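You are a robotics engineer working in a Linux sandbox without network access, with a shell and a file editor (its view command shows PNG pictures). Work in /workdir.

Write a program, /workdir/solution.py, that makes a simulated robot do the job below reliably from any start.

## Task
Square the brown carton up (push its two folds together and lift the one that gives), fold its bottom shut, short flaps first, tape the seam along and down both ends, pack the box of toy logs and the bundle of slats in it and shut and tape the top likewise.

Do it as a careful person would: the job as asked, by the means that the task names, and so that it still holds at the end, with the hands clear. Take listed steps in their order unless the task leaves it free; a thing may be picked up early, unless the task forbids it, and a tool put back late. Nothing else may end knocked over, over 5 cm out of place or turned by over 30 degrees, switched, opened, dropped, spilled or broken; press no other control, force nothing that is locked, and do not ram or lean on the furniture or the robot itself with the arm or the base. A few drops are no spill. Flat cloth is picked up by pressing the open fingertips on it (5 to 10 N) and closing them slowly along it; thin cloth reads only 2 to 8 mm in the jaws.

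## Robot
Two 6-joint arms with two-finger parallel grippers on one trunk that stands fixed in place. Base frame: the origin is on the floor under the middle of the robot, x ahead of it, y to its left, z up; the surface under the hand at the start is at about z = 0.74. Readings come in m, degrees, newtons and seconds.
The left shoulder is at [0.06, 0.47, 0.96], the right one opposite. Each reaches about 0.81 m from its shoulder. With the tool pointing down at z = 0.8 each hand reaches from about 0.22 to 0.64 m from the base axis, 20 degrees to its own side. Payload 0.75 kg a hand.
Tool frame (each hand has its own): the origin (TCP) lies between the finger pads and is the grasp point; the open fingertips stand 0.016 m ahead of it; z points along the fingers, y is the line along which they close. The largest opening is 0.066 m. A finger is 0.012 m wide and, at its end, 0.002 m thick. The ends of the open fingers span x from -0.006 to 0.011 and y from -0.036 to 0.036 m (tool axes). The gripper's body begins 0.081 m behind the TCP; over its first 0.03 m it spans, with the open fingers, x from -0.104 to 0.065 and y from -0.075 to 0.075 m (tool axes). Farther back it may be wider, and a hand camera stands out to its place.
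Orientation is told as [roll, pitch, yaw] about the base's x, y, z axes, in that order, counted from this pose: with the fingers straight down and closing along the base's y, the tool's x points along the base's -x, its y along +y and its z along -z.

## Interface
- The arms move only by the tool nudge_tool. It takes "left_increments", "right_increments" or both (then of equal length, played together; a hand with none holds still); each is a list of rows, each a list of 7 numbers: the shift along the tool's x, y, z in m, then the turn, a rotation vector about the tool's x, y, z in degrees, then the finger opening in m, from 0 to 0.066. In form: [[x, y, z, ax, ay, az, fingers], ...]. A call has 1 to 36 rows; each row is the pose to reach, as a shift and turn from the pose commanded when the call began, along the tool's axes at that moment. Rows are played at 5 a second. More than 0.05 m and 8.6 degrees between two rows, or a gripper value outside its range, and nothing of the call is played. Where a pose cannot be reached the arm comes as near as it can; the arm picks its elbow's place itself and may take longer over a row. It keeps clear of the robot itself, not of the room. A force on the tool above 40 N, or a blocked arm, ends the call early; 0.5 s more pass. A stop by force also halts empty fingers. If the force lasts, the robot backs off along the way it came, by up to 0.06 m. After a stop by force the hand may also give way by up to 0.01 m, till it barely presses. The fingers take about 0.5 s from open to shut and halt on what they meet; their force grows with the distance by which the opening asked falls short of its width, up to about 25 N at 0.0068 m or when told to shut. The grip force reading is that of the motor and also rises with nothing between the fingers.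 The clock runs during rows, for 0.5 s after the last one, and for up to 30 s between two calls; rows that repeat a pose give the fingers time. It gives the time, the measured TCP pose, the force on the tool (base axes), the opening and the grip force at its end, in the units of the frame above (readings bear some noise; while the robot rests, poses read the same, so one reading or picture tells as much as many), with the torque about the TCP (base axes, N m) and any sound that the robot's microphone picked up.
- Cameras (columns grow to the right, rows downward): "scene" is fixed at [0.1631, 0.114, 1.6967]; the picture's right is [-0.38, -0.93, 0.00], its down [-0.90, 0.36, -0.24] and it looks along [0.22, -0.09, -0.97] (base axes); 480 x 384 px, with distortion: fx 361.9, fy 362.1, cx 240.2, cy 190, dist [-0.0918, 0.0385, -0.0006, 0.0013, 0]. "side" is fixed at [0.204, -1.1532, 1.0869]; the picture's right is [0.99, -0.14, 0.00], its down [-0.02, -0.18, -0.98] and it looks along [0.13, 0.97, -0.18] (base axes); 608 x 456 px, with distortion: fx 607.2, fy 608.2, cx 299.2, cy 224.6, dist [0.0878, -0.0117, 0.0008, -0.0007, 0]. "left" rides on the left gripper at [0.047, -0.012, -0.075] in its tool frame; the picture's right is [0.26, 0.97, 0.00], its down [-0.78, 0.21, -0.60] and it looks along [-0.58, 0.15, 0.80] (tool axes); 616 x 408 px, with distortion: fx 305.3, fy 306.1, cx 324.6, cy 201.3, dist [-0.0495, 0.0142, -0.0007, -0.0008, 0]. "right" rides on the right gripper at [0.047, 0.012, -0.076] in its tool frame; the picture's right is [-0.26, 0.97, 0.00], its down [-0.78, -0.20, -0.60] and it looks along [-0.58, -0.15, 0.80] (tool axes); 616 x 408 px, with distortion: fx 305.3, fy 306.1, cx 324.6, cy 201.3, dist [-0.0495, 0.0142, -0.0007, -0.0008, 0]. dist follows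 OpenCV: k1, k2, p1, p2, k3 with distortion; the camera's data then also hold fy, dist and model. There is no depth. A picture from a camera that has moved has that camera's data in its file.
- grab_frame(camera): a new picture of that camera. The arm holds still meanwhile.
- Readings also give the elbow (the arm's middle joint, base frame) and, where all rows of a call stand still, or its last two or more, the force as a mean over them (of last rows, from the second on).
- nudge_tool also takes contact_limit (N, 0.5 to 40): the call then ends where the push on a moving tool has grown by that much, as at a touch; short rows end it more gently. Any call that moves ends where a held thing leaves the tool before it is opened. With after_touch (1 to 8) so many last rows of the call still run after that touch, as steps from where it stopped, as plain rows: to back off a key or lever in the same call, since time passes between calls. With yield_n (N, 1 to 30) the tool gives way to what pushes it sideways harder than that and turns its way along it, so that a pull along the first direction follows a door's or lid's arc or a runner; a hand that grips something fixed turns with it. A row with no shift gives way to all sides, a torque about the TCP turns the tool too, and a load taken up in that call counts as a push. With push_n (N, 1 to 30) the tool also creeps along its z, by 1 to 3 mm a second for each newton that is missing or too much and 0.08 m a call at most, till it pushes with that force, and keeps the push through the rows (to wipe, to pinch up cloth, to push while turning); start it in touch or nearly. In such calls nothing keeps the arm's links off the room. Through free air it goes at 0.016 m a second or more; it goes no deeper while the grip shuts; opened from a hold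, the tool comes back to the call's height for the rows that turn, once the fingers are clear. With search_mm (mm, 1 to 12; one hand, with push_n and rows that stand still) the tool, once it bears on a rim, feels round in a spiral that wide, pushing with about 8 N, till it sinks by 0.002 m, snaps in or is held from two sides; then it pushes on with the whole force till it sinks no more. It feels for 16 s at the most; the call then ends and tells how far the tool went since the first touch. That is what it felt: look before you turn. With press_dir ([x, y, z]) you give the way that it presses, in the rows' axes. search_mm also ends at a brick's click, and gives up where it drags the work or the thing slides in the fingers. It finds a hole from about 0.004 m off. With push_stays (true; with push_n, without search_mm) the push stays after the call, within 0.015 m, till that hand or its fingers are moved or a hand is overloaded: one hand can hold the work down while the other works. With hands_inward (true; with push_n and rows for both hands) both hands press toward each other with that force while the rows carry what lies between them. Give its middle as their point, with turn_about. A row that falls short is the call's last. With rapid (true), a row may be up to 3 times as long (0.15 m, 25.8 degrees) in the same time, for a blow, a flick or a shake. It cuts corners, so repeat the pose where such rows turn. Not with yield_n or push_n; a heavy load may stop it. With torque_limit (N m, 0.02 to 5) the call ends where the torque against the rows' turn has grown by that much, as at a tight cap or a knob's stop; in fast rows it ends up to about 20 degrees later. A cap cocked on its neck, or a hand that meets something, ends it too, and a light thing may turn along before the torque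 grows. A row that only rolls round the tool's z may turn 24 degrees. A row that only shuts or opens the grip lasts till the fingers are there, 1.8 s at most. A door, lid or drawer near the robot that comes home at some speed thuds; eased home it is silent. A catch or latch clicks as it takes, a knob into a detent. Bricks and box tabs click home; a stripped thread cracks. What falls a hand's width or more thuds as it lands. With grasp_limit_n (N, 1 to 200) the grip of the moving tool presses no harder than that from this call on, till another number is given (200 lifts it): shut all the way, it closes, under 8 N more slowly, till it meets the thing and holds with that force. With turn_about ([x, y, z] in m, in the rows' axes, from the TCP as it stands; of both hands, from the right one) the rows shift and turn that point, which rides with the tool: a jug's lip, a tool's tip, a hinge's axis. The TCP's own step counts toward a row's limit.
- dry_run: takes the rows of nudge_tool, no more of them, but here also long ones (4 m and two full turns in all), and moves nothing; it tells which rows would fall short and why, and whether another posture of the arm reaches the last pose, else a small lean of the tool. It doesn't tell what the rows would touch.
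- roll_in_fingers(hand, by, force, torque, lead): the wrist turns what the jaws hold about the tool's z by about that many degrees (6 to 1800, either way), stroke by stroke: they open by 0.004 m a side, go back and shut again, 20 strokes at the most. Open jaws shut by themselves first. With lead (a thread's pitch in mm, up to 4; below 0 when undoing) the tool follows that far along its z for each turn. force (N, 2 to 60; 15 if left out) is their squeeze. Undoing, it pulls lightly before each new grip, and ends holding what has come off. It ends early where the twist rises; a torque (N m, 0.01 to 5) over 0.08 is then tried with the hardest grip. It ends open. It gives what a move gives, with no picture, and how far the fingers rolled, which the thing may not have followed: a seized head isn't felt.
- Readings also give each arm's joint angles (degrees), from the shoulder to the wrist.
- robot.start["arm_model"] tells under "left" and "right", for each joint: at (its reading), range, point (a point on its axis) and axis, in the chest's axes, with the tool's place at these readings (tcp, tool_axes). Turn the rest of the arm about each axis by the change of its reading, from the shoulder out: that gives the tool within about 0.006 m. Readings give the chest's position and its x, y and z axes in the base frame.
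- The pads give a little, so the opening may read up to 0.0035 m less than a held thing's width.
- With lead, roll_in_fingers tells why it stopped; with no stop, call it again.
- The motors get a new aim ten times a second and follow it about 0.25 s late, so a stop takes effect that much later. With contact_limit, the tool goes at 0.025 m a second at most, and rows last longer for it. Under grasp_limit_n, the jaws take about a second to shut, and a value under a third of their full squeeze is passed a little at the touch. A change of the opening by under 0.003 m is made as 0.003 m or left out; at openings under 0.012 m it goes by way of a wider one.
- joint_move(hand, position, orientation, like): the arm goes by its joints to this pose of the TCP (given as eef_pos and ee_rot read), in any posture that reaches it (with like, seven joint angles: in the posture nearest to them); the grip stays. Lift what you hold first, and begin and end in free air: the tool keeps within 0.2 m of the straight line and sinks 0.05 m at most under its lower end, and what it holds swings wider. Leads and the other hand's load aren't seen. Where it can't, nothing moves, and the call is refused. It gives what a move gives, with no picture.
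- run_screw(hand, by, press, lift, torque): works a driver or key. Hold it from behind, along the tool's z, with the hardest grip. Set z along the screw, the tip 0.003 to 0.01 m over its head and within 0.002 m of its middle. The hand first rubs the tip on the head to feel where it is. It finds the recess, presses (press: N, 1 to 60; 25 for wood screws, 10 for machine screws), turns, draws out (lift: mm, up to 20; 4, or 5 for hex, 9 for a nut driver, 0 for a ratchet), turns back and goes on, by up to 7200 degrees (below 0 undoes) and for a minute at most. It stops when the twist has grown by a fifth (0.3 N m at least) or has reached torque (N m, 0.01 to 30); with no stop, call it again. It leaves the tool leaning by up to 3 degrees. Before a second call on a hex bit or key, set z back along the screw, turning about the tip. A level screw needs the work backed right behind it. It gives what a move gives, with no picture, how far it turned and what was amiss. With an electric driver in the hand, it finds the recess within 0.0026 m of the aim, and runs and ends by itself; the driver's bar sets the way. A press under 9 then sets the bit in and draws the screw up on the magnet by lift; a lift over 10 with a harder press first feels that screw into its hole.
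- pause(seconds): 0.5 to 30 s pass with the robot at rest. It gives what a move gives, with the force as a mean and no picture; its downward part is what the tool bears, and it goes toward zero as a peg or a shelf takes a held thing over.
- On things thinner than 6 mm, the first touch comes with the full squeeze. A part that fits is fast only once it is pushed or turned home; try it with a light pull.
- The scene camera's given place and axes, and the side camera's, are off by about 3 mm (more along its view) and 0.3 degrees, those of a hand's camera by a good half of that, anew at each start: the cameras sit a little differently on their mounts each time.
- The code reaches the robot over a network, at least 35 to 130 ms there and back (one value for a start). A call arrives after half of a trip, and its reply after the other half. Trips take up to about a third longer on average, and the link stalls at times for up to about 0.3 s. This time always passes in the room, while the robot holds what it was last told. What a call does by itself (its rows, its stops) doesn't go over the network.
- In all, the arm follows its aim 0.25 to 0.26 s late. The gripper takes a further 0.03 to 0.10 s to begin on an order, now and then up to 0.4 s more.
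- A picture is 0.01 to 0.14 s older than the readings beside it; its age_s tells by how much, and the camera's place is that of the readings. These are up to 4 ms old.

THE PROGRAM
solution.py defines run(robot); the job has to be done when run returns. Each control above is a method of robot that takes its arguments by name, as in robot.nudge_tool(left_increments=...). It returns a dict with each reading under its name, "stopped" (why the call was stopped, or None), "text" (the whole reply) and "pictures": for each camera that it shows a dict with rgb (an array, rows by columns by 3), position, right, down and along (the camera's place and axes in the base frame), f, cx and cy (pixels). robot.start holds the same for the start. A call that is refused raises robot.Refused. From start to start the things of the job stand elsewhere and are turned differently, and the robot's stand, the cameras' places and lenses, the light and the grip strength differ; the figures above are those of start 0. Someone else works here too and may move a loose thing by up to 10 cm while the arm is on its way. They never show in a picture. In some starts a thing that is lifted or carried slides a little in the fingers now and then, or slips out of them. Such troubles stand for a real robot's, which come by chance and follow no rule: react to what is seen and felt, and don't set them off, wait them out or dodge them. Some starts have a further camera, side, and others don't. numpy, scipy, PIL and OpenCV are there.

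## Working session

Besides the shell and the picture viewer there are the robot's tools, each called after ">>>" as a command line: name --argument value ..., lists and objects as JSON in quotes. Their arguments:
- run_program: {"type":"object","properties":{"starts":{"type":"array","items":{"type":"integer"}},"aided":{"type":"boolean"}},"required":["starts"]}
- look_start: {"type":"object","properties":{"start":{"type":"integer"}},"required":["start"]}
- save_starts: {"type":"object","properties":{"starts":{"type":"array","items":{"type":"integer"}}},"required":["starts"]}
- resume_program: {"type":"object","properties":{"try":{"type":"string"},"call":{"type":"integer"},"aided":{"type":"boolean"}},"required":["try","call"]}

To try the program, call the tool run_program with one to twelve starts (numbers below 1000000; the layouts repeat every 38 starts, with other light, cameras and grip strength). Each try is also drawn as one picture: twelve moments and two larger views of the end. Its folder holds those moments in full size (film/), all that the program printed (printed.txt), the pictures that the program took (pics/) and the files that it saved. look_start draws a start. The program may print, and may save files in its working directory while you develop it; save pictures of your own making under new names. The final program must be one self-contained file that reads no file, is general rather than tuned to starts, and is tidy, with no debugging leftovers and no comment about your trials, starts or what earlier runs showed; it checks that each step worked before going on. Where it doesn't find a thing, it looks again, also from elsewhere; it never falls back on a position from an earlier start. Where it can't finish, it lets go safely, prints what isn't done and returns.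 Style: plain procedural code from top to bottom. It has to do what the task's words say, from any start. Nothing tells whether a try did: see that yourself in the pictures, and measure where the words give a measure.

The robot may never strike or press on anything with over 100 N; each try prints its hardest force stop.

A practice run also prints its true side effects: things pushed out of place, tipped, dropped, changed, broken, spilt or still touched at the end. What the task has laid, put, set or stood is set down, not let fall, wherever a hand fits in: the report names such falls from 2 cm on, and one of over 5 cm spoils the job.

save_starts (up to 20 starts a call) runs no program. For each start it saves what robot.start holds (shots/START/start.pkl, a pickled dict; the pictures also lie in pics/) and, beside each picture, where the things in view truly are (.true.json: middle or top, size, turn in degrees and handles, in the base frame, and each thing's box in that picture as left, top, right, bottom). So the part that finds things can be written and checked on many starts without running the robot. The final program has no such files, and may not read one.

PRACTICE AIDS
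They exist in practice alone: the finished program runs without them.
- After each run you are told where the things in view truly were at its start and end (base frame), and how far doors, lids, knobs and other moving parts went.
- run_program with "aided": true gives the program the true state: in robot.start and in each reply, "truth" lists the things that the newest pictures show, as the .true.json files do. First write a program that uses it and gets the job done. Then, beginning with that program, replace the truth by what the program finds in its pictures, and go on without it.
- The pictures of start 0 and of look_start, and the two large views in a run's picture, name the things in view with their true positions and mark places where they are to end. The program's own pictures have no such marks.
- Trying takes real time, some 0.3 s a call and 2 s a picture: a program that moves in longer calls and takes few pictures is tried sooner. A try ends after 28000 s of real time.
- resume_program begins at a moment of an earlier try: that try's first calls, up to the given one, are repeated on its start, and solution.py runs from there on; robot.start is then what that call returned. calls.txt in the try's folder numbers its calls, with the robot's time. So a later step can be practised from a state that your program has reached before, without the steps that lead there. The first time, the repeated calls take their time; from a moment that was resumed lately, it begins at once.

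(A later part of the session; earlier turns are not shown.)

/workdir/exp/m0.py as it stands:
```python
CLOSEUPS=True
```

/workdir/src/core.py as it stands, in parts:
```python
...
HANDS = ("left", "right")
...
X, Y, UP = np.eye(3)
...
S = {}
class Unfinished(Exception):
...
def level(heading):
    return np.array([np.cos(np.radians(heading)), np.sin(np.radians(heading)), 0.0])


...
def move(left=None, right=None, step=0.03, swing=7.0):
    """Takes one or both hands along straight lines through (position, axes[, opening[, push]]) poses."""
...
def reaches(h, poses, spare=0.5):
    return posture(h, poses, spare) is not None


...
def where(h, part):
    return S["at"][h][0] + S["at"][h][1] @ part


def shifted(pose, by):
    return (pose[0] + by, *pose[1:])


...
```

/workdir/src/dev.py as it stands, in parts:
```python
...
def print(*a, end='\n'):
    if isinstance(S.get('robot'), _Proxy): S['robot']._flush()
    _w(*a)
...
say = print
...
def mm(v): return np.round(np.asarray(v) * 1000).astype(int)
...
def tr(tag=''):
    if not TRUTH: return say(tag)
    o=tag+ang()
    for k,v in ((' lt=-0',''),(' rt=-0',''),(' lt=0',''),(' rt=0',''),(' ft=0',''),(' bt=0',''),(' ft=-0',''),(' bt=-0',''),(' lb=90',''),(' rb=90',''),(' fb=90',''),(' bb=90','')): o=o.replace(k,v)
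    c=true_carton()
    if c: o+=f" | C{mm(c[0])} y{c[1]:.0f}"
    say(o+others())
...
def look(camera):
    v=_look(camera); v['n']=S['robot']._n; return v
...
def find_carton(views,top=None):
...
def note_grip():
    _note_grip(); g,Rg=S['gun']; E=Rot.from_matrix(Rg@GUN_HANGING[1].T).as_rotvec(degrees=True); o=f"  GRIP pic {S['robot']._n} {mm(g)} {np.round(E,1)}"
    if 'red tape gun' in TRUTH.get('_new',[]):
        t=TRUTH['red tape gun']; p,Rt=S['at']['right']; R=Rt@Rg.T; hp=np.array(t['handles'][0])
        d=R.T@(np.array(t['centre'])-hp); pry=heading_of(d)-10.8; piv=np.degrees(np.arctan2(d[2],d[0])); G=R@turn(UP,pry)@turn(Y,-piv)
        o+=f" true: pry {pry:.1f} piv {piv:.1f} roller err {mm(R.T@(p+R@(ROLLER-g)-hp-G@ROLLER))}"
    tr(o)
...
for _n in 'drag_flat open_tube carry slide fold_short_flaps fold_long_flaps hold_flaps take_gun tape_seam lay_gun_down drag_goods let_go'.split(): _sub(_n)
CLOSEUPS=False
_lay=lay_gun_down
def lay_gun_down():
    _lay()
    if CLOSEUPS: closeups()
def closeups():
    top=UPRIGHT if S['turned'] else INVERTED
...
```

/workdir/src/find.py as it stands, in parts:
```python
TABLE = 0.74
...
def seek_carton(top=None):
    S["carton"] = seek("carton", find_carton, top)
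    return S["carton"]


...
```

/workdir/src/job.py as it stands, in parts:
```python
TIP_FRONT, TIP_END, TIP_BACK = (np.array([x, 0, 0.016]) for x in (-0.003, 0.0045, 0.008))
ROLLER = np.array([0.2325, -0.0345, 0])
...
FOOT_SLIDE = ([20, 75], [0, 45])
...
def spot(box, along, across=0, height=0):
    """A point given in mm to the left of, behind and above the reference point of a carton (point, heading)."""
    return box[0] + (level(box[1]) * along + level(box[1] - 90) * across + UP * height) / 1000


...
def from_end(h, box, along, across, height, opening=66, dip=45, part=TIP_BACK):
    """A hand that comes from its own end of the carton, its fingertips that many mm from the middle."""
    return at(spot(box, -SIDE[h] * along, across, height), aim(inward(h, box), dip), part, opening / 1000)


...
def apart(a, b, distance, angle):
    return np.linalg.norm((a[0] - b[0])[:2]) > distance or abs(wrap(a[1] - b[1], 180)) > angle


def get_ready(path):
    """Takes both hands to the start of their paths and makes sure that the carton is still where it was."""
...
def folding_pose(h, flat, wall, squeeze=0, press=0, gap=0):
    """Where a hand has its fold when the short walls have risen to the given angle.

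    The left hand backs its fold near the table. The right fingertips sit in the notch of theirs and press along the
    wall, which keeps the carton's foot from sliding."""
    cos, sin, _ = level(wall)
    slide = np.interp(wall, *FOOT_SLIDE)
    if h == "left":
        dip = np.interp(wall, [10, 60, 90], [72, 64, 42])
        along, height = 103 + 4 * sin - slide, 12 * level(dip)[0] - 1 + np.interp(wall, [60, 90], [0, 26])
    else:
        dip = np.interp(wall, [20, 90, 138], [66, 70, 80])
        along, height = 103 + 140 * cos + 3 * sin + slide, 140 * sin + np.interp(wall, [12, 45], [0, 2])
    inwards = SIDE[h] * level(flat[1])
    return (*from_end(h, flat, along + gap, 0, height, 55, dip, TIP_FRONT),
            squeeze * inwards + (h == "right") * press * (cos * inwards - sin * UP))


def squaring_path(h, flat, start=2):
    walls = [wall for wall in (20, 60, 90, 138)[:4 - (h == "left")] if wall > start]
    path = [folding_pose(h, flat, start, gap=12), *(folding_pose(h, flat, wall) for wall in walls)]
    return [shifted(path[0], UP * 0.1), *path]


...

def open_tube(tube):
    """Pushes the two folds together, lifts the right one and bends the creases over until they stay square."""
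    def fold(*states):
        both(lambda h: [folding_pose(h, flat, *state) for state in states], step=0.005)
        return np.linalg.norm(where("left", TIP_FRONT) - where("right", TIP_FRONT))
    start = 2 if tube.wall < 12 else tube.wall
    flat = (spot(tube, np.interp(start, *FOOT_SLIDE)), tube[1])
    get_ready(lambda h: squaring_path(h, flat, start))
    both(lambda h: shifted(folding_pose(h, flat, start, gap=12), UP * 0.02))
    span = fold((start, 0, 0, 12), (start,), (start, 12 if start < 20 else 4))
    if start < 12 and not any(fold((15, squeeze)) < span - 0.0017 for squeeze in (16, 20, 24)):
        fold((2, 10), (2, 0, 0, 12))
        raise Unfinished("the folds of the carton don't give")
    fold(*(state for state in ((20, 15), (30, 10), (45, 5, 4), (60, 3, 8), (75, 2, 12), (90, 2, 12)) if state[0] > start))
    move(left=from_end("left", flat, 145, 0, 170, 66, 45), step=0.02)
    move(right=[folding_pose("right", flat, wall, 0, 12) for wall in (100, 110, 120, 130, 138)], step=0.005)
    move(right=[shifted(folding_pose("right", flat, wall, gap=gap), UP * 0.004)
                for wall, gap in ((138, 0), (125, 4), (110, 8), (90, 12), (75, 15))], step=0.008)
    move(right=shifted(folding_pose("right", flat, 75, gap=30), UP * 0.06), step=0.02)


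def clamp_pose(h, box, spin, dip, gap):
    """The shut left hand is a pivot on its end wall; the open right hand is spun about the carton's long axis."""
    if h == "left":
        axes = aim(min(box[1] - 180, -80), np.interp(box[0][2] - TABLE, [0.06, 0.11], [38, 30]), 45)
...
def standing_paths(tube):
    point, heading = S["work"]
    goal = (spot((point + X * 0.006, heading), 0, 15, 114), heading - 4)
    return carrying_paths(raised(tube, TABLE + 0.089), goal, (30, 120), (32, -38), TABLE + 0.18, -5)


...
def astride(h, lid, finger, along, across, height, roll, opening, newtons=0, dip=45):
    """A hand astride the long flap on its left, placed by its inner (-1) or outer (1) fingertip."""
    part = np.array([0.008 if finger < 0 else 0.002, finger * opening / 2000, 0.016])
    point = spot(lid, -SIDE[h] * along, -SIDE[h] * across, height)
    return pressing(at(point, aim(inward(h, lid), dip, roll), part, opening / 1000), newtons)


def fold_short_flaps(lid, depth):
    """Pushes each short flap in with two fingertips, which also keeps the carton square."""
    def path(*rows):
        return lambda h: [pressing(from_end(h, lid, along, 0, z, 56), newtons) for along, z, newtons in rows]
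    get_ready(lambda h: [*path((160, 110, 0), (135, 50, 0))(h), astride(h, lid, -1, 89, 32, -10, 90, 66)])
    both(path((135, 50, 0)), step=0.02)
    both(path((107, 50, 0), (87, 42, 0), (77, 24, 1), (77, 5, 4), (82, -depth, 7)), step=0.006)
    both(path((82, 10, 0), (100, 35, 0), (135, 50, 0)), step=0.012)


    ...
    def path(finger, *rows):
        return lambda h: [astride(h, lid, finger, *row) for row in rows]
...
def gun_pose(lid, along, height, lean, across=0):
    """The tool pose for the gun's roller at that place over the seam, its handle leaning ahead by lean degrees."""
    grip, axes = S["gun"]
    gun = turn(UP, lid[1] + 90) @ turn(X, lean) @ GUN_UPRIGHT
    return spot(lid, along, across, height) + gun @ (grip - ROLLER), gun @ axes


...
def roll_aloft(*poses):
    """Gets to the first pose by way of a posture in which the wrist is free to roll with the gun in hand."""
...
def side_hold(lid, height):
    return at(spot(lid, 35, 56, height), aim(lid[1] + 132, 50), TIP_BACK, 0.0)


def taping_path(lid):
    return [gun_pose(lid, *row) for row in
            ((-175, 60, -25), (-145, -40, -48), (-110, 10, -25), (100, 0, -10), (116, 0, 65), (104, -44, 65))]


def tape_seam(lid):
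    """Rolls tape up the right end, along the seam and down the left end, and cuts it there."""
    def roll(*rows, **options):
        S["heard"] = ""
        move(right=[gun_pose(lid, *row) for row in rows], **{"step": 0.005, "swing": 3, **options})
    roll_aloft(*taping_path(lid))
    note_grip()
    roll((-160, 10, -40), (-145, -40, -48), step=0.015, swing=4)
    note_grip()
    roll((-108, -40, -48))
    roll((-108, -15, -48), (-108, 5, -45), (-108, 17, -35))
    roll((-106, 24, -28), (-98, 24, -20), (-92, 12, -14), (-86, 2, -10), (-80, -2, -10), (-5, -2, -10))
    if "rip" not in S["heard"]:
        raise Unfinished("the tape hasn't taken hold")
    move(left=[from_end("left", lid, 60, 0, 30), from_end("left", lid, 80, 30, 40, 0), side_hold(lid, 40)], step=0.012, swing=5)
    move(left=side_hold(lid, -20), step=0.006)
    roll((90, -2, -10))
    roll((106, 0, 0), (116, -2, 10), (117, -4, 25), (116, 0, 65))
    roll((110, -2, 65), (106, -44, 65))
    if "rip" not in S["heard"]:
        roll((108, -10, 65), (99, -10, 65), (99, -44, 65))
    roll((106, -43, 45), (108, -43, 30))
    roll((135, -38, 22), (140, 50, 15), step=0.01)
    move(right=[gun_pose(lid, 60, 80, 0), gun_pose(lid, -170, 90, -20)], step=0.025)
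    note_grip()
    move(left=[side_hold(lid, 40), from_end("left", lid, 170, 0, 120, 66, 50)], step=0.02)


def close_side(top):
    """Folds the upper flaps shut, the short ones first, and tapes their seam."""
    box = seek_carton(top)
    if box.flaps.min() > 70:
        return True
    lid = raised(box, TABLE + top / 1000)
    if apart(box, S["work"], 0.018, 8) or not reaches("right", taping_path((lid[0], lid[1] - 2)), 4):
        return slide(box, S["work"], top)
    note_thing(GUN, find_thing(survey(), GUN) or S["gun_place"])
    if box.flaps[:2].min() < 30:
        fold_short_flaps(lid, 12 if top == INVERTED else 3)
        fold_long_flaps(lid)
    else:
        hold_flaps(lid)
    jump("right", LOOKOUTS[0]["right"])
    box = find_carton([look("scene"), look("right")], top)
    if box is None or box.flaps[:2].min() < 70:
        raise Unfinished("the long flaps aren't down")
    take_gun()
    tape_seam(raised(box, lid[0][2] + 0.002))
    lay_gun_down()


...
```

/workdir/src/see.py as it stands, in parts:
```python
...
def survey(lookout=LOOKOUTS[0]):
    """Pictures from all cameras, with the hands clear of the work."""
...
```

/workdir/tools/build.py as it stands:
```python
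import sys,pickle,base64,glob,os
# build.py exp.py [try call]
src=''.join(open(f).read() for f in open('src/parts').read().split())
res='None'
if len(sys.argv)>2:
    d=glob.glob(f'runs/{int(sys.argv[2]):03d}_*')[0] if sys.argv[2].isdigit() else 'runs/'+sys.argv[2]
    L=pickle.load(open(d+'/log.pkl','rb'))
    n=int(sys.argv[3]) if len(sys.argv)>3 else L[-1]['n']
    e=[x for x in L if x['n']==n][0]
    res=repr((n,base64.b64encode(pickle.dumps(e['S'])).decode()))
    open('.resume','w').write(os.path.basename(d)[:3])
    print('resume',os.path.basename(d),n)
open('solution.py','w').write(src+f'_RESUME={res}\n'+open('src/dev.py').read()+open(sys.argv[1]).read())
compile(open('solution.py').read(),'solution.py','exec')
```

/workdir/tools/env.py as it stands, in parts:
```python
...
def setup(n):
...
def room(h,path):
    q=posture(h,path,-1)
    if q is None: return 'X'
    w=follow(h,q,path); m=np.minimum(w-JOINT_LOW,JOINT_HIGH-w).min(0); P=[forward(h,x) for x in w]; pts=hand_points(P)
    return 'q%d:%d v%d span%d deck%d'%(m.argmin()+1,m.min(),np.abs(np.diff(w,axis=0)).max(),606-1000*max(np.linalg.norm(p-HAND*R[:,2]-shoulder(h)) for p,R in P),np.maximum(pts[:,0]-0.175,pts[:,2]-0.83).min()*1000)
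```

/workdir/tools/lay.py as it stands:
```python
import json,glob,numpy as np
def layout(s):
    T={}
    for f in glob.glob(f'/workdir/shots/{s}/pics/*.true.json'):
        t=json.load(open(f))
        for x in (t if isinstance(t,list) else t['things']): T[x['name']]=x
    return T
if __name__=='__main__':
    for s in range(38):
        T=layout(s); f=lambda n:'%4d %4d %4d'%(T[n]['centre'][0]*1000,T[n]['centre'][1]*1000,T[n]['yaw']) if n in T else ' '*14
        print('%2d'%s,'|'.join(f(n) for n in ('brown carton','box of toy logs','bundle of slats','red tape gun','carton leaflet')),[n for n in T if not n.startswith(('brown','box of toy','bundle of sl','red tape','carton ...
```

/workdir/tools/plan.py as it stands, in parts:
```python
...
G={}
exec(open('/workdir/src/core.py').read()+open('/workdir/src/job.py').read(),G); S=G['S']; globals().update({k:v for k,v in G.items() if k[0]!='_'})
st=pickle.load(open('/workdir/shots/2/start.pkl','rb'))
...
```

View /workdir/v/a.png

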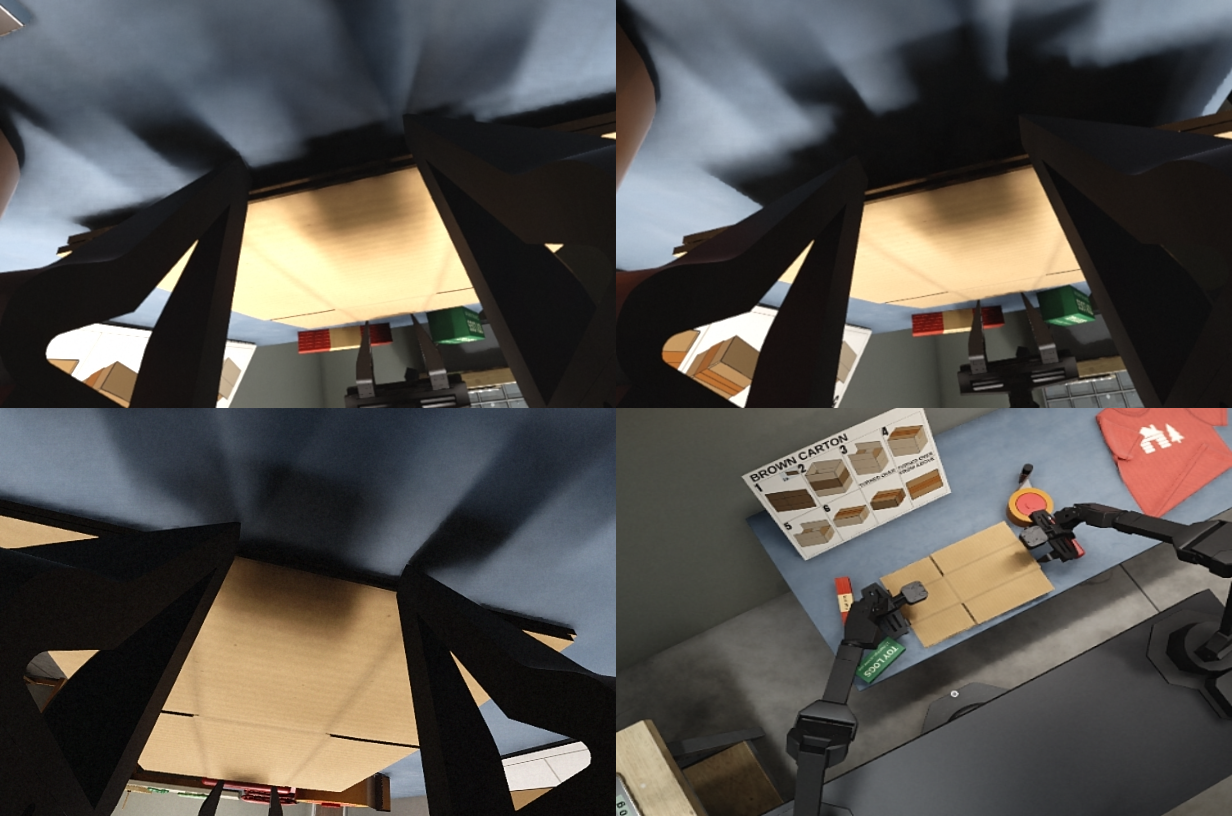

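```bash
cd /workdir; python3 - <<'E'
s=open('src/job.py').read()
s=s.replace("""140 * sin + np.interp(wall, [12, 45], [0, 2])""","""140 * sin + np.interp(wall, [12, 45], [4, 2])""")
a=s.index("def open_tube(tube):"); b=s.index("    fold(*(state for state in ((20, 15)")
new='''def open_tube(tube):
    """Pushes the two folds together, lifts the right one and bends the creases over until they stay square."""
    def fold(*states):
        both(lambda h: [shifted(folding_pose(h, flat, *state), UP * rise[h]) for state in states], step=0.005)
        return np.linalg.norm(where("left", TIP_FRONT) - where("right", TIP_FRONT))
    start = 2 if tube.wall < 12 else tube.wall
    flat, rise = (spot(tube, np.interp(start, *FOOT_SLIDE)), tube[1]), dict(left=0, right=0)
    get_ready(lambda h: squaring_path(h, flat, start))
    both(lambda h: shifted(folding_pose(h, flat, start, gap=12), UP * 0.02))
    if start < 12:
        # Only a push level with the creases opens them, so the fingertips first feel where the table is.
        both(lambda h: from_end(h, flat, 103 + 12 + 140 * (h == "right"), 0, -5, 55, 69), step=0.006)
        rise = {h: np.clip(where(h, TIP_BACK)[2] - TABLE, -0.004, 0.006) for h in HANDS}
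        for change in (0, 0.002, -0.004):
            rise["right"] += change
            span = fold((2, 0, 0, 12), (2, 0, 0, 6), (2,), (2, 12))
            if any(fold((20, squeeze)) < span - 0.0028 for squeeze in (16, 22)):
                break
            fold((2, 10), (2, 0, 0, 12))
        else:
            raise Unfinished("the folds of the carton don't give")
    else:
        fold((start, 0, 0, 12), (start,), (start, 12 if start < 20 else 4))
'''
s=s[:a]+new+s[b:]
open('src/job.py','w').write(s)
E
cat > exp/n3.py <<'E'
_both=both
def both(path,**o):
    _both(path,**o); a,b=where('left',TIP_FRONT),where('right',TIP_FRONT)
    if o.get('step',1)<0.007:
        look('scene'); look('right'); tr('span %.1f z %.1f %.1f'%(np.linalg.norm(a-b)*1000,a[2]*1000-740,b[2]*1000-740))
def experiment(robot):
    tube=seek_carton(); open_tube(tube); find_carton(survey())
E
python3 tools/build.py exp/n3.py 081_start32 26
```

```text
resume 081_start32 26
```

>>> resume_program --try "081_start32" --call 26 --aided true

```text
start 32: the program ran to its end; ended at 81 s after 30 calls; force stops 0; side effects: none; picture: runs/088_start32/film.png
truly, at the start (base frame, m): box of toy logs middle [0.397, 0.136, 0.761], turned 109.0 degrees; brown carton inside top [0.447, -0.077, 0.813], turned -92.0 degrees; bundle of slats middle [0.575, 0.123, 0.755], turned -20.0 degrees; packing scale tare button middle [0.385, 0.741, 0.899], slid to -0.0 (shut 0.0, open 0.002); packing scale middle [0.33, 0.827, 0.889], turned 0.0 degrees; notepad middle [0.1, 0.827, 0.884], turned 2.0 degrees; brown carton back bottom flap middle [0.4, -0.216, 0.751], turned to 0.0 degrees (shut 90.0, open 0.0); brown carton front bottom flap middle [0.405, -0.076, 0.742], turned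 to 0.0 degrees (shut 90.0, open 0.0); brown carton left bottom flap middle [0.41, -0.041, 0.748], turned to 0.0 degrees (shut 90.0, open 0.0); brown carton right bottom flap middle [0.403, -0.251, 0.744], turned to -0.0 degrees (shut 90.0, open 0.0); brown carton back wall middle [0.482, -0.218, 0.751], turned to 178.0 degrees (shut 90.0, open 0.0); brown carton left wall middle [0.487, -0.043, 0.748], turned to 2.0 degrees (shut 90.0, open 0.0); brown carton right wall middle [0.481, -0.254, 0.744], turned to 2.0 degrees (shut 90.0, open 0.0); brown carton back top flap middle [0.563, -0.221, 0.751], turned to 0.0 degrees (shut 90.0, open 0.0); right finishing bench drawer middle [0.079, 0.814, 0.759], slid to 0.0 (shut 0.0, open 0.385); brown carton front top flap middle [0.568, -0.081, 0.742], turned to 0.0 degrees (shut 90.0, open 0.0)
truly, at the end (base frame, m): brown carton middle [0.487, -0.125, 0.742], turned -93.0 degrees; box of toy logs middle [0.397, 0.136, 0.761], turned 109.0 degrees; brown carton inside top [0.448, -0.123, 0.813], turned -93.0 degrees; bundle of slats middle [0.575, 0.123, 0.755], turned -20.0 degrees; brown carton back wall middle [0.486, -0.139, 0.885], turned to 95.9 degrees (shut 90.0, open 0.0); brown carton right wall middle [0.481, -0.239, 0.813], turned to 84.1 degrees (shut 90.0, open 0.0); brown carton back bottom flap middle [0.405, -0.134, 0.885], turned to 0.0 degrees (shut 90.0, open 0.0); brown carton right bottom flap middle [0.403, -0.234, 0.813], turned to -0.0 degrees (shut 90.0, open 0.0); brown carton back top flap middle [0.568, -0.144, 0.885], turned to 0.0 degrees (shut 90.0, open 0.0); brown carton right top flap middle [0.558, -0.243, 0.813], turned to -0.0 degrees (shut 90.0, open 0.0); red tape gun middle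 [0.563, -0.412, 0.769], turned -1.0 degrees
truly, parts that move: packing scale tare button slides from 0 (shut) to 2 (open) mm: -0 at the start, -0 to -0 on the way, -0 at the end; brown carton back bottom flap turns from 90 (shut) to 0 (open) degrees: 0 at the start, 0 to 0 on the way, 0 at the end; brown carton front bottom flap turns from 90 (shut) to 0 (open) degrees: 0 at the start, 0 to 0.5 on the way, 0.5 at the end; brown carton left bottom flap turns from 90 (shut) to 0 (open) degrees: 0 at the start, 0 to 0 on the way, 0 at the end; brown carton right bottom flap turns from 90 (shut) to 0 (open) degrees: -0 at the start, -0 to -0 on the way, -0 at the end; brown carton back wall turns from 90 (shut) to 0 (open) degrees: 178 at the start, 45 to 178 on the way, 95.9 at the end; brown carton left wall turns from 90 (shut) to 0 (open) degrees: 2 at the start, 2 to 135.1 on the way, 84.1 at the end; brown carton right wall turns from 90 (shut) to 0 (open) degrees: 2 at the start, 2 to 135.1 on the way, 84.1 at the end
```

```bash
cd /workdir; cut -c1-200 runs/088_start32/log.txt | grep -v '^#[0-9]* t[0-9]*$'
```

```text
  FIND carton0 pics 27-29 [95/0/1 94/0/1 81/0/0] 0.4s -> [486 -82] y88 w0 f[] err[ 0 -4] -0.2 || bb=0 rb=-0 | C[ 484 -148  746] y88 logs[397 136 761 109   0] slats[575 123 755 -20   0] gun[ 563 -412  
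-- open_tube
#30 t42 | l [489 42 855] e[-2 0 -2] a0.1 F[-10  9  0] w55.8
#31 t45 | r [476 -346 862] e[0 0 0] a0.3 F[1 0 4] w54.0
#35 t47 | l [489 41 775] e[-2 0 -2] a0.2 F[2 -1 2] w55.8 | r [476 -346 783] e[0 0 0] a0.3 F[3 1 4] w54.0
#36 t49 | l [496 29 762] e[5 -3 9] a1.3 F[-2 5 8] w55.8 | r [478 -337 760] e[1 -3 7] a0.4 F[-17 -7 22] w53.0
span 349.3 z 8.2 6.4 bb=0 fb=-0 lb=0 rb=-0 lw=2 | C[ 484 -152  746] y88 leaflet[844 -60 873 -89   0]
#39 t52 | l [492 31 762] e[2 2 1] a0.3 F[-1 13 2] w55.9 | r [478 -333 764] e[1 0 0] a0.3 F[-7 -10  1] w55.6
span 348.1 z 7.5 11.1 bb=0 fb=0 lb=0 rb=-0 lw=2 | C[ 485 -149  746] y88
#42 t54 | l [491 31 762] e[1 0 1] a0.1 F[18 -3 -5] w55.9 | r [479 -325 810] e[2 1 3] a0.5 F[-3 -12 -4] w55.6
span 342.7 z 7.9 57.1 bb=0 fb=0 lb=0 rb=-0 lw=22 | C[ 485 -145  770] y88
#45 t62 | l [493  0 782] e[4 6 -4] a0.8 F[11 -3 -6] w55.9 | r [481 -242 900] e[1 -1 2] a0.4 F[-8 -7 17] w55.5
span 246.8 z 33.6 146.2 bb=0 fb=0 lb=0 rb=-0 lw=93 | C[ 487 -122  827] y88
#48 t64 | l [491 68 928] e[0 -1 1] a0.2 F[10 -6 -2] w64.7
#49 t70 | r [495 -149 863] e[11 -15 13] a1.2 F[-13 -15 23] w56.0
#50 t75 | r [478 -292 894] e[0 1 -1] a0.2 F[10 3 -2] w55.6
#51 t76 | r [478 -308 951] e[1 -1 0] a0.2 F[0 0 -6] w55.6
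#52 t79 | l [359 270 1179] e[-1 0 -1] a0.3 F[0 1 -4] w64.7
#53 t80 | r [462 -390 1150] e[2 0 0] a0.3 F[-12  1 -8] w63.7
  FIND carton0 pics 54-56 [94/1/0 91/1/2 84/0/7] 0.4s -> [ 485 -128] y87 w85 f[] err[-2 -3] 0.0 || bb=0 rb=-0 | C[ 486 -132  814] y87
```

```bash
cd /workdir; sed -i 's/from_end(h, flat, 103 + 12 + 140 \* (h == "right"), 0, -5, 55, 69)/from_end(h, flat, 115 + 140 * (h == "right"), 0, -1, 55, 69, TIP_FRONT)/' src/job.py
cat > tools/r1.py <<'E'
from env import *
setup(2)
for top in (162,92):
  for x,y,hd in ((.362,-.138,134),(.35,-.13,130),(.372,-.14,138),(.395,-.145,134),(.398,-.147,137),(.405,-.15,138)):
    lid=(np.array([x,y,TABLE+top/1000]),hd)
    o=f'{top} {x} {y} {hd}: '
    for L in (52,58,64,70):
        p=[gun_pose(lid,*r) for r in ((-175,60,-25),(-140,-42,-L),(-104,0,-L),(-103,20,-35),(100,0,-10))]
        o+=f' L{L} '+room('right',p).split(' deck')[0]+' |'
    p=[gun_pose(lid,*r) for r in ((-175,60,-25),(100,0,-10),(116,0,65),(104,4,75),(102,-32,75),(100,-40,30))]
    print(o,'left',room('right',p))
print()
for top in (162,92):
  for x,y,hd in ((.362,-.138,134),(.35,-.13,130),(.372,-.14,138),(.395,-.145,134),(.398,-.147,137),(.405,-.15,139)):
    lid=(np.array([x,y,TABLE+top/1000]),hd)
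    print(top,x,y,hd,*[room(h,[from_end(h,lid,140,0,105,56,56),from_end(h,lid,135,0,50,56),astride(h,lid,-1,135,34,50,0,66),astride(h,lid,-1,89,32,-10,90,66),astride(h,lid,1,62,34,2,90,66,14,74)]+([astride("right", lid, 1, 160, 32, 100, 90, 66, 0, 60)] if h=='right' else []))+' |' for h in HANDS])
E
cd tools && python3 r1.py
```

```text
162 0.362 -0.138 134:  L52 q2:28 v6 span56 | L58 q2:23 v6 span56 | L64 q2:17 v6 span56 | L70 q2:12 v6 span51 | left q2:15 v11 span39 deck62
162 0.35 -0.13 130:  L52 q2:36 v6 span86 | L58 q2:30 v6 span86 | L64 q2:25 v6 span86 | L70 q2:20 v6 span86 | left q2:3 v13 span5 deck62
162 0.372 -0.14 138:  L52 q2:20 v6 span28 | L58 q2:14 v6 span28 | L64 q2:8 v6 span23 | L70 q2:1 v7 span15 | left q2:21 v11 span28 deck62
162 0.395 -0.145 134:  L52 q2:21 v6 span28 | L58 q2:15 v6 span28 | L64 q2:9 v6 span26 | L70 q2:2 v6 span17 | left q2:17 v11 span28 deck62
162 0.398 -0.147 137:  L52 q2:14 v5 span11 | L58 q2:7 v6 span11 | L64 X | L70 X | left q3:20 v11 span11 deck62
162 0.405 -0.15 138:  L52 X | L58 X | L64 X | L70 X | left X
92 0.362 -0.138 134:  L52 q2:22 v9 span85 | L58 q2:16 v9 span71 | L64 q2:10 v9 span58 | L70 q2:3 v9 span45 | left q2:8 v16 span43 deck-7
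92 0.35 -0.13 130:  L52 q2:29 v10 span123 | L58 q2:23 v10 span111 | L64 q2:17 v10 span97 | L70 q2:11 v10 span85 | left X
92 0.372 -0.14 138:  L52 q2:15 v8 span50 | L58 q2:8 v8 span35 | L64 q2:0 v8 span22 | L70 X | left q2:14 v16 span61 deck-7
92 0.395 -0.145 134:  L52 q2:15 v8 span51 | L58 q2:8 v8 span37 | L64 q2:1 v8 span24 | L70 X | left q2:10 v15 span54 deck-7
92 0.398 -0.147 137:  L52 q2:9 v7 span29 | L58 q2:1 v7 span15 | L64 X | L70 X | left q2:14 v16 span43 deck-7
92 0.405 -0.15 138:  L52 q2:4 v7 span16 | L58 X | L64 X | L70 X | left q2:16 v16 span31 deck-7

162 0.362 -0.138 134 q2:31 v11 span63 deck100 | q5:19 v5 span54 deck178 |
162 0.35 -0.13 130 q2:34 v11 span76 deck100 | q5:24 v5 span77 deck162 |
162 0.372 -0.14 138 q2:29 v11 span56 deck100 | q5:13 v7 span32 deck191 |
162 0.395 -0.145 134 q2:26 v9 span43 deck100 | q5:13 v7 span27 deck208 |
162 0.398 -0.147 137 q2:25 v9 span39 deck100 | q5:8 v8 span14 deck216 |
162 0.405 -0.15 139 q2:23 v9 span33 deck100 | q5:1 v12 span2 deck225 |
92 0.362 -0.138 134 q2:27 v18 span77 deck44 | q2:29 v5 span79 deck175 |
92 0.35 -0.13 130 q2:29 v22 span90 deck41 | q2:34 v5 span103 deck158 |
92 0.372 -0.14 138 q2:25 v16 span69 deck45 | q2:24 v5 span56 deck191 |
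92 0.395 -0.145 134 q2:22 v16 span56 deck64 | q2:23 v6 span51 deck208 |
92 0.398 -0.147 137 q2:21 v15 span52 deck64 | q2:19 v6 span38 deck216 |
92 0.405 -0.15 139 q2:19 v14 span46 deck64 | q2:15 v7 span25 deck225 |
```

```bash
cd /workdir; python3 - <<'E'
s=open('src/job.py').read()
a=s.index("def taping_path(lid):"); b=s.index("def close_side(top):")
new='''def taping_path(lid):
    return [gun_pose(lid, *row) for row in
            ((-175, 60, -25), (-145, -39, -56), (-104, 5, -56), (-103, 20, -35), (100, 0, -10), (114, 2, 72), (100, -32, 68))]


def roll_tape(lid, *rows, step=0.005):
    """Takes the gun through (along, height, lean) rows; tells whether tape was heard to run off the roll."""
    S["heard"] = ""
    move(right=[gun_pose(lid, *row) for row in rows], step=step, swing=3)
    return "rip" in S["heard"]


def press_on(lid, alongs, height, lean, widest):
    """Leads the roller into an end wall till the tape takes or the handle pries the fingers apart; tells how far."""
    for along in alongs:
        if roll_tape(lid, (along, height, lean)) or S["width"]["right"] > widest:
            break
    return along


def tape_seam(lid):
    """Rolls tape up the right end, along the seam and down the left end, and cuts it there."""
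    roll_aloft(*taping_path(lid))
    note_grip()
    roll_tape(lid, (-160, 10, -40), (-145, -39, -56), step=0.015)
    width = S["width"]["right"]
    along = press_on(lid, range(-113, -94, 3), -39, -56, width + 0.0007) + 2
    roll_tape(lid, (along, 2, -56), (along, 10, -50), (-103, 20, -35), (-102, 18, -22), (-100, 4, -14), (-94, 0, -10))
    if not roll_tape(lid, (-80, -2, -10), (-5, -2, -10)):
        raise Unfinished("the tape hasn't taken hold")
    move(left=[from_end("left", lid, 60, 0, 30), from_end("left", lid, 80, 30, 40, 0), side_hold(lid, 40)], step=0.012, swing=5)
    move(left=side_hold(lid, -20), step=0.006)
    roll_tape(lid, (90, -2, -10))
    roll_tape(lid, (106, 0, 0), (116, -2, 10), (117, -4, 25), (116, 0, 65), (114, 2, 72))
    along = press_on(lid, range(108, 91, -4), 2, 72, width + 0.0016) - 2
    roll_tape(lid, (along, -12, 72))
    if not roll_tape(lid, (along - 2, -32, 68)):
        press_on(lid, (along - 6, along - 10), -28, 68, width + 0.002)
    roll_tape(lid, (along, -38, 45), (along, -41, 28))
    roll_tape(lid, (135, -38, 22), (140, 50, 15), step=0.01)
    move(right=[gun_pose(lid, 60, 80, 0), gun_pose(lid, -170, 90, -20)], step=0.025)
    note_grip()
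    move(left=[side_hold(lid, 40), from_end("left", lid, 170, 0, 120, 66, 50)], step=0.02)


'''
s=s[:a]+new+s[b:]
s=s.replace("goal = (spot((point + X * 0.006, heading), 0, 15, 114), heading - 4)","goal = (spot((point + X * 0.006, heading), 0, 15, 114), heading - 6)")
s=s.replace('''    get_ready(lambda h: [*path((160, 110, 0), (135, 50, 0))(h), astride(h, lid, -1, 89, 32, -10, 90, 66)])
''','''    get_ready(lambda h: folding_path(h, lid))
''')
s=s.replace('''def fold_short_flaps(lid, depth):''','''def folding_path(h, lid):
    return [from_end(h, lid, 140, 0, 105, 56, 56), from_end(h, lid, 135, 0, 50, 56), astride(h, lid, -1, 135, 34, 50, 0, 66),
            astride(h, lid, -1, 89, 32, -10, 90, 66), astride(h, lid, 1, 62, 34, 2, 90, 66, 14, 74),
            astride(h, lid, 1, 160, 32, 100, 90, 66, 0, 60)]


def fold_short_flaps(lid, depth):''')
s=s.replace('''    if apart(box, S["work"], 0.018, 8) or not reaches("right", taping_path((lid[0], lid[1] - 2)), 4):
''','''    if apart(box, S["work"], 0.018, 8) or not all(reaches("right", path, 3) for path in (taping_path(lid), folding_path("right", lid))):
''')
open('src/job.py','w').write(s)
d=open('src/dev.py').read()
d=d.replace("CLOSEUPS=False\n","""CLOSEUPS=False
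_roll_tape=roll_tape
def roll_tape(lid,*rows,**k):
    r=_roll_tape(lid,*rows,**k); R=S['at']['right'][1]@S['gun'][1].T; p=S['at']['right'][0]+R@(ROLLER-S['gun'][0])-lid[0]
    say('>>',rows[-1],'|',S['heard'],'| read',mm([p@level(lid[1]),p@level(lid[1]-90),p[2]])); return r
""")
open('src/dev.py','w').write(d)
E
cat > tools/r2.py <<'E'
from env import *
setup(2)
for top in (162,92):
  for x,y,hd in ((.362,-.138,134),(.355,-.135,131),(.35,-.13,130),(.372,-.14,138),(.395,-.145,134),(.398,-.147,137),(.39,-.14,130)):
    lid=(np.array([x,y,TABLE+top/1000]),hd)
    print(top,x,y,hd,room('right',taping_path(lid)),'|',*[room(h,folding_path(h,lid))+' |' for h in HANDS])
E
cd tools; python3 r2.py; cd ..; cat > tools/sum.py <<'E'
import sys,glob,re
for d in sorted(glob.glob(f'/workdir/runs/{int(sys.argv[1]):03d}_*'),key=lambda d:int(d.split('start')[1])):
    L=open(d+'/log.txt').read().split('\n'); st=''.join(dict(get_bearings='B',square_up='S',close_side='C',turn_over='T',splay_flaps='F',pack='P')[l.split()[1]] for l in L if l.startswith('=='))
    t=[m[1] for l in L for m in [re.match(r'#\d+ t(\d+)',l)] if m][-1]
    print(d.split('_')[-1],st,f't{t}',*[l[:22] for l in L if l.startswith('cal')][:1],' '.join(l[3:] for l in L if l.startswith(('-- drag','-- slide','-- hold'))),'DONE' if any(l.startswith('The carton') for l in L) else 'FAIL')
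    step=''
    for l in L:
        if l.startswith('--') and 'let_go' not in l or l.startswith('=='): step=l
        if l.startswith(('Trouble','Not')) or 'REFUSED' in l or re.match(r'\w*Error',l): print('     ',step[3:],':',l[:170])
E
python3 tools/build.py exp/m0.py
```

```text
162 0.362 -0.138 134 q2:17 v12 span34 deck91 | q2:31 v11 span63 deck94 | q5:19 v5 span54 deck178 |
162 0.355 -0.135 131 q2:9 v12 span12 deck91 | q2:33 v11 span69 deck94 | q5:23 v5 span70 deck169 |
162 0.35 -0.13 130 q2:1 v20 span1 deck91 | q2:34 v11 span76 deck92 | q5:24 v5 span77 deck162 |
162 0.372 -0.14 138 q2:15 v12 span28 deck91 | q2:29 v11 span56 deck94 | q5:13 v7 span32 deck191 |
162 0.395 -0.145 134 q2:16 v11 span28 deck91 | q2:26 v9 span43 deck100 | q5:13 v7 span27 deck208 |
162 0.398 -0.147 137 q2:8 v11 span11 deck91 | q2:25 v9 span39 deck100 | q5:8 v8 span14 deck216 |
162 0.39 -0.14 130 q2:11 v11 span15 deck91 | q2:28 v9 span50 deck100 | q5:18 v5 span45 deck198 |
92 0.362 -0.138 134 q2:12 v16 span40 deck21 | q2:27 v18 span77 deck44 | q2:29 v5 span79 deck175 |
92 0.355 -0.135 131 q2:5 v15 span18 deck21 | q2:28 v20 span84 deck44 | q2:33 v5 span96 deck164 |
92 0.35 -0.13 130 q2:0 v16 span7 deck21 | q2:29 v22 span90 deck41 | q2:34 v5 span103 deck158 |
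92 0.372 -0.14 138 q2:9 v16 span36 deck21 | q2:25 v16 span69 deck45 | q2:24 v5 span56 deck191 |
92 0.395 -0.145 134 q2:10 v16 span38 deck21 | q2:22 v16 span56 deck64 | q2:23 v6 span51 deck208 |
92 0.398 -0.147 137 q2:3 v16 span16 deck21 | q2:21 v15 span52 deck64 | q2:19 v6 span38 deck216 |
92 0.39 -0.14 130 q2:6 v15 span21 deck21 | q2:24 v17 span64 deck64 | q2:27 v5 span69 deck198 |
```

>>> run_program --starts '[0,4,5,7,9,10,15,18,20,28,32,33]' --aided true

```text
start 0: the program ran to its end; ended at 486 s after 247 calls; force stops 1, the hardest at 40 N; side effects: none; picture: runs/089_start0/film.png
truly, at the start (base frame, m): brown carton middle [0.377, -0.025, 0.742], turned -85.0 degrees; box of toy logs middle [0.342, 0.185, 0.761], turned 74.0 degrees; brown carton inside top [0.338, -0.028, 0.813], turned -85.0 degrees; bundle of slats middle [0.563, 0.203, 0.755], turned 174.0 degrees; brown carton back bottom flap middle [0.307, -0.171, 0.751], turned to 0.0 degrees (shut 90.0, open 0.0); brown carton back wall middle [0.388, -0.165, 0.751], turned to 178.0 degrees (shut 90.0, open 0.0); brown carton front bottom flap middle [0.296, -0.032, 0.742], turned to 0.0 degrees (shut 90.0, open 0.0); brown carton right bottom flap middle [0.314, -0.206, 0.744], turned to -0.0 degrees (shut 90.0, open 0.0); brown carton right wall middle [0.391, -0.2, 0.744], turned to 2.0 degrees (shut 90.0, open 0.0); brown carton left bottom flap middle [0.297, 0.004, 0.748], turned to 0.0 degrees (shut 90.0, open 0.0); brown carton left wall middle [0.374, 0.01, 0.748], turned to 2.0 degrees (shut 90.0, open 0.0); brown carton back top flap middle [0.469, -0.158, 0.751], turned to 0.0 degrees (shut 90.0, open 0.0); brown carton right top flap middle [0.468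, -0.194, 0.744], turned to -0.0 degrees (shut 90.0, open 0.0); brown carton front top flap middle [0.458, -0.019, 0.742], turned to 0.0 degrees (shut 90.0, open 0.0); brown carton left top flap middle [0.451, 0.016, 0.748], turned to 0.0 degrees (shut 90.0, open 0.0); carton leaflet middle [0.663, -0.061, 0.873], turned -84.0 degrees
truly, at the end (base frame, m): box of toy logs middle [0.343, 0.186, 0.761], turned 75.0 degrees; brown carton inside top [0.379, -0.094, 0.813], turned -63.0 degrees; bundle of slats middle [0.563, 0.203, 0.755], turned 174.0 degrees; brown carton back wall middle [0.412, -0.073, 0.885], turned to 88.4 degrees (shut 90.0, open 0.0); brown carton back top flap middle [0.484, -0.035, 0.886], turned to -0.6 degrees (shut 90.0, open 0.0); brown carton left wall middle [0.364, 0.021, 0.814], turned to 91.6 degrees (shut 90.0, open 0.0); brown carton left top flap middle [0.433, 0.056, 0.814], turned to -0.0 degrees (shut 90.0, open 0.0); brown carton right wall middle [0.462, -0.169, 0.814], turned to 91.6 degrees (shut 90.0, open 0.0); brown carton right top flap middle [0.531, -0.134, 0.814], turned to -0.0 degrees (shut 90.0, open 0.0); brown carton left bottom flap middle [0.343, -0.03, 0.815], turned to 89.7 degrees (shut 90.0, open 0.0); brown carton right bottom flap middle [0.408, -0.157, 0.813], turned to 89.7 degrees (shut 90.0, open 0.0); brown carton back bottom flap middle [0.371, -0.093, 0.85], turned to 89.9 degrees (shut 90.0, open 0.0); carton leaflet middle [0.663, -0.061, 0.873], turned -84.0 degrees; brown carton front bottom flap middle [0.373, -0.097, 0.777], turned to 89.9 degrees (shut 90.0, open 0.0); red tape gun middle [0.469, -0.41, 0.769], turned -4.0 degrees
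truly, parts that move: brown carton back bottom flap turns from 90 (shut) to 0 (open) degrees: 0 at the start, 0 to 90.3 on the way, 89.9 at the end; brown carton back wall turns from 90 (shut) to 0 (open) degrees: 178 at the start, 45 to 178 on the way, 88.4 at the end; brown carton front bottom flap turns from 90 (shut) to 0 (open) degrees: 0 at the start, 0 to 90.4 on the way, 89.9 at the end; brown carton right bottom flap turns from 90 (shut) to 0 (open) degrees: -0 at the start, -0 to 117.9 on the way, 89.7 at the end; brown carton right wall turns from 90 (shut) to 0 (open) degrees: 2 at the start, 2 to 135 on the way, 91.6 at the end; brown carton left bottom flap turns from 90 (shut) to 0 (open) degrees: 0 at the start, 0 to 122.9 on the way, 89.7 at the end; brown carton left wall turns from 90 (shut) to 0 (open) degrees: 2 at the start, 2 to 135 on the way, 91.6 at the end; brown carton back top flap turns from 90 (shut) to 0 (open) degrees: 0 at the start, -2.4 to 3.5 on the way, -0.6 at the end

start 4: the program ran to its end; ended at 659 s after 304 calls; force stops 0; side effects: none; picture: runs/089_start4/film.png
truly, at the start (base frame, m): brown carton middle [0.465, -0.077, 0.742], turned -105.0 degrees; box of toy logs middle [0.419, 0.133, 0.761], turned -147.0 degrees; brown carton inside top [0.427, -0.067, 0.813], turned -105.0 degrees; bundle of slats middle [0.667, 0.146, 0.755], turned 178.0 degrees; brown carton back bottom flap middle [0.35, -0.191, 0.751], turned to 0.0 degrees (shut 90.0, open 0.0); brown carton front bottom flap middle [0.387, -0.056, 0.742], turned to 0.0 degrees (shut 90.0, open 0.0); brown carton left bottom flap middle [0.4, -0.023, 0.748], turned to 0.0 degrees (shut 90.0, open 0.0); brown carton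 right bottom flap middle [0.345, -0.226, 0.744], turned to -0.0 degrees (shut 90.0, open 0.0); brown carton back wall middle [0.429, -0.212, 0.751], turned to 178.0 degrees (shut 90.0, open 0.0); brown carton left wall middle [0.474, -0.043, 0.748], turned to 2.0 degrees (shut 90.0, open 0.0); brown carton back top flap middle [0.507, -0.234, 0.751], turned to 0.0 degrees (shut 90.0, open 0.0); brown carton front top flap middle [0.544, -0.099, 0.742], turned to 0.0 degrees (shut 90.0, open 0.0); brown carton left top flap middle [0.549, -0.064, 0.748], turned to 0.0 degrees (shut 90.0, open 0.0); red tape gun middle [0.462, -0.408, 0.769], turned -1.0 degrees; carton leaflet middle [0.741, -0.13, 0.873], turned -90.0 degrees
truly, at the end (base frame, m): brown carton middle [0.401, -0.087, 0.787], turned -45.0 degrees; box of toy logs middle [0.361, -0.15, 0.768], turned -45.0 degrees; brown carton inside top [0.351, -0.138, 0.748], turned -45.0 degrees; bundle of slats middle [0.36, -0.148, 0.804], turned 135.0 degrees; brown carton right top flap middle [0.4, -0.185, 0.829], turned to 89.9 degrees (shut 90.0, open 0.0); red tape gun middle [0.427, -0.486, 0.769], turned -5.0 degrees; brown carton right wall middle [0.425, -0.211, 0.787], turned to 92.3 degrees (shut 90.0, open 0.0); brown carton back top flap middle [0.321, -0.159, 0.833], turned to 90.1 degrees (shut 90.0, open 0.0); brown carton front top flap middle [0.376, -0.112, 0.833], turned to 90.2 degrees (shut 90.0, open 0.0); brown carton back wall middle [0.296, -0.185, 0.787], turned to 87.7 degrees (shut 90.0, open 0.0)
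truly, parts that move: brown carton back bottom flap turns from 90 (shut) to 0 (open) degrees: 0 at the start, 0 to 90.3 on the way, 90 at the end; brown carton front bottom flap turns from 90 (shut) to 0 (open) degrees: 0 at the start, 0 to 90.4 on the way, 90 at the end; brown carton left bottom flap turns from 90 (shut) to 0 (open) degrees: 0 at the start, 0 to 122.5 on the way, 89.7 at the end; brown carton right bottom flap turns from 90 (shut) to 0 (open) degrees: -0 at the start, -0 to 120.3 on the way, 89.7 at the end; brown carton back wall turns from 90 (shut) to 0 (open) degrees: 178 at the start, 45 to 178 on the way, 87.7 at the end; brown carton left wall turns from 90 (shut) to 0 (open) degrees: 2 at the start, 2 to 135.1 on the way, 92.3 at the end; brown carton back top flap turns from 90 (shut) to 0 (open) degrees: 0 at the start, -40.8 to 90.4 on the way, 90.1 at the end; brown carton front top flap turns from 90 (shut) to 0 (open) degrees: 0 at the start, -38.4 to 90.3 on the way, 90.2 at the end

start 5: the program ran to its end; ended at 561 s after 281 calls; force stops 0; side effects: none; picture: runs/089_start5/film.png
truly, at the start (base frame, m): brown carton middle [0.414, -0.074, 0.742], turned -90.0 degrees; box of toy logs middle [0.32, 0.132, 0.761], turned 108.0 degrees; brown carton inside top [0.375, -0.074, 0.813], turned -90.0 degrees; bundle of slats middle [0.465, 0.156, 0.755], turned -12.0 degrees; brown carton back bottom flap middle [0.334, -0.214, 0.751], turned to 0.0 degrees (shut 90.0, open 0.0); brown carton front bottom flap middle [0.333, -0.074, 0.742], turned to 0.0 degrees (shut 90.0, open 0.0); brown carton right bottom flap middle [0.338, -0.249, 0.744], turned to -0.0 degrees (shut 90.0, open 0.0);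 brown carton back wall middle [0.416, -0.213, 0.751], turned to 178.0 degrees (shut 90.0, open 0.0); brown carton left bottom flap middle [0.337, -0.039, 0.748], turned to 0.0 degrees (shut 90.0, open 0.0); brown carton right wall middle [0.416, -0.249, 0.744], turned to 2.0 degrees (shut 90.0, open 0.0); brown carton left wall middle [0.414, -0.038, 0.748], turned to 2.0 degrees (shut 90.0, open 0.0); brown carton back top flap middle [0.497, -0.213, 0.751], turned to 0.0 degrees (shut 90.0, open 0.0); brown carton right top flap middle [0.493, -0.248, 0.744], turned to -0.0 degrees (shut 90.0, open 0.0); brown carton front top flap middle [0.496, -0.073, 0.742], turned to 0.0 degrees (shut 90.0, open 0.0); brown carton left top flap middle [0.491, -0.038, 0.748], turned to 0.0 degrees (shut 90.0, open 0.0); red tape gun middle [0.442, -0.448, 0.769], turned 11.0 degrees
truly, at the end (base frame, m): brown carton middle [0.343, -0.103, 0.742], turned -65.0 degrees; box of toy logs middle [0.32, 0.132, 0.761], turned 108.0 degrees; brown carton inside top [0.308, -0.12, 0.813], turned -65.0 degrees; bundle of slats middle [0.465, 0.156, 0.755], turned -12.0 degrees; brown carton back wall middle [0.341, -0.098, 0.885], turned to 87.8 degrees (shut 90.0, open 0.0); brown carton back top flap middle [0.415, -0.064, 0.886], turned to -0.7 degrees (shut 90.0, open 0.0); brown carton left wall middle [0.297, -0.004, 0.814], turned to 92.2 degrees (shut 90.0, open 0.0); brown carton right wall middle [0.388, -0.198, 0.814], turned to 92.2 degrees (shut 90.0, open 0.0); brown carton left top flap middle [0.367, 0.029, 0.814], turned to -0.0 degrees (shut 90.0, open 0.0); brown carton right top flap middle [0.457, -0.164, 0.813], turned to 1.5 degrees (shut 90.0, open 0.0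); brown carton left bottom flap middle [0.274, -0.054, 0.815], turned to 89.7 degrees (shut 90.0, open 0.0); brown carton right bottom flap middle [0.334, -0.183, 0.812], turned to 89.7 degrees (shut 90.0, open 0.0); brown carton back bottom flap middle [0.3, -0.118, 0.85], turned to 89.8 degrees (shut 90.0, open 0.0); brown carton front bottom flap middle [0.302, -0.123, 0.777], turned to 90.0 degrees (shut 90.0, open 0.0); red tape gun middle [0.439, -0.447, 0.769], turned 11.0 degrees; carton leaflet middle [0.705, -0.124, 0.873], turned -94.0 degrees
truly, parts that move: brown carton back bottom flap turns from 90 (shut) to 0 (open) degrees: 0 at the start, 0 to 90.3 on the way, 89.8 at the end; brown carton front bottom flap turns from 90 (shut) to 0 (open) degrees: 0 at the start, 0 to 90.4 on the way, 90 at the end; brown carton right bottom flap turns from 90 (shut) to 0 (open) degrees: -0 at the start, -0 to 119.5 on the way, 89.7 at the end; brown carton back wall turns from 90 (shut) to 0 (open) degrees: 178 at the start, 45 to 178 on the way, 87.8 at the end; brown carton left bottom flap turns from 90 (shut) to 0 (open) degrees: 0 at the start, 0 to 125.8 on the way, 89.7 at the end; brown carton right wall turns from 90 (shut) to 0 (open) degrees: 2 at the start, 2 to 135.1 on the way, 92.2 at the end; brown carton left wall turns from 90 (shut) to 0 (open) degrees: 2 at the start, 2 to 135.1 on the way, 92.2 at the end; brown carton back top flap turns from 90 (shut) to 0 (open) degrees: 0 at the start, -0.9 to 6.4 on the way, -0.7 at the end

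start 7: the program ran to its end; ended at 926 s after 443 calls; force stops 0; side effects: none; picture: runs/089_start7/film.png
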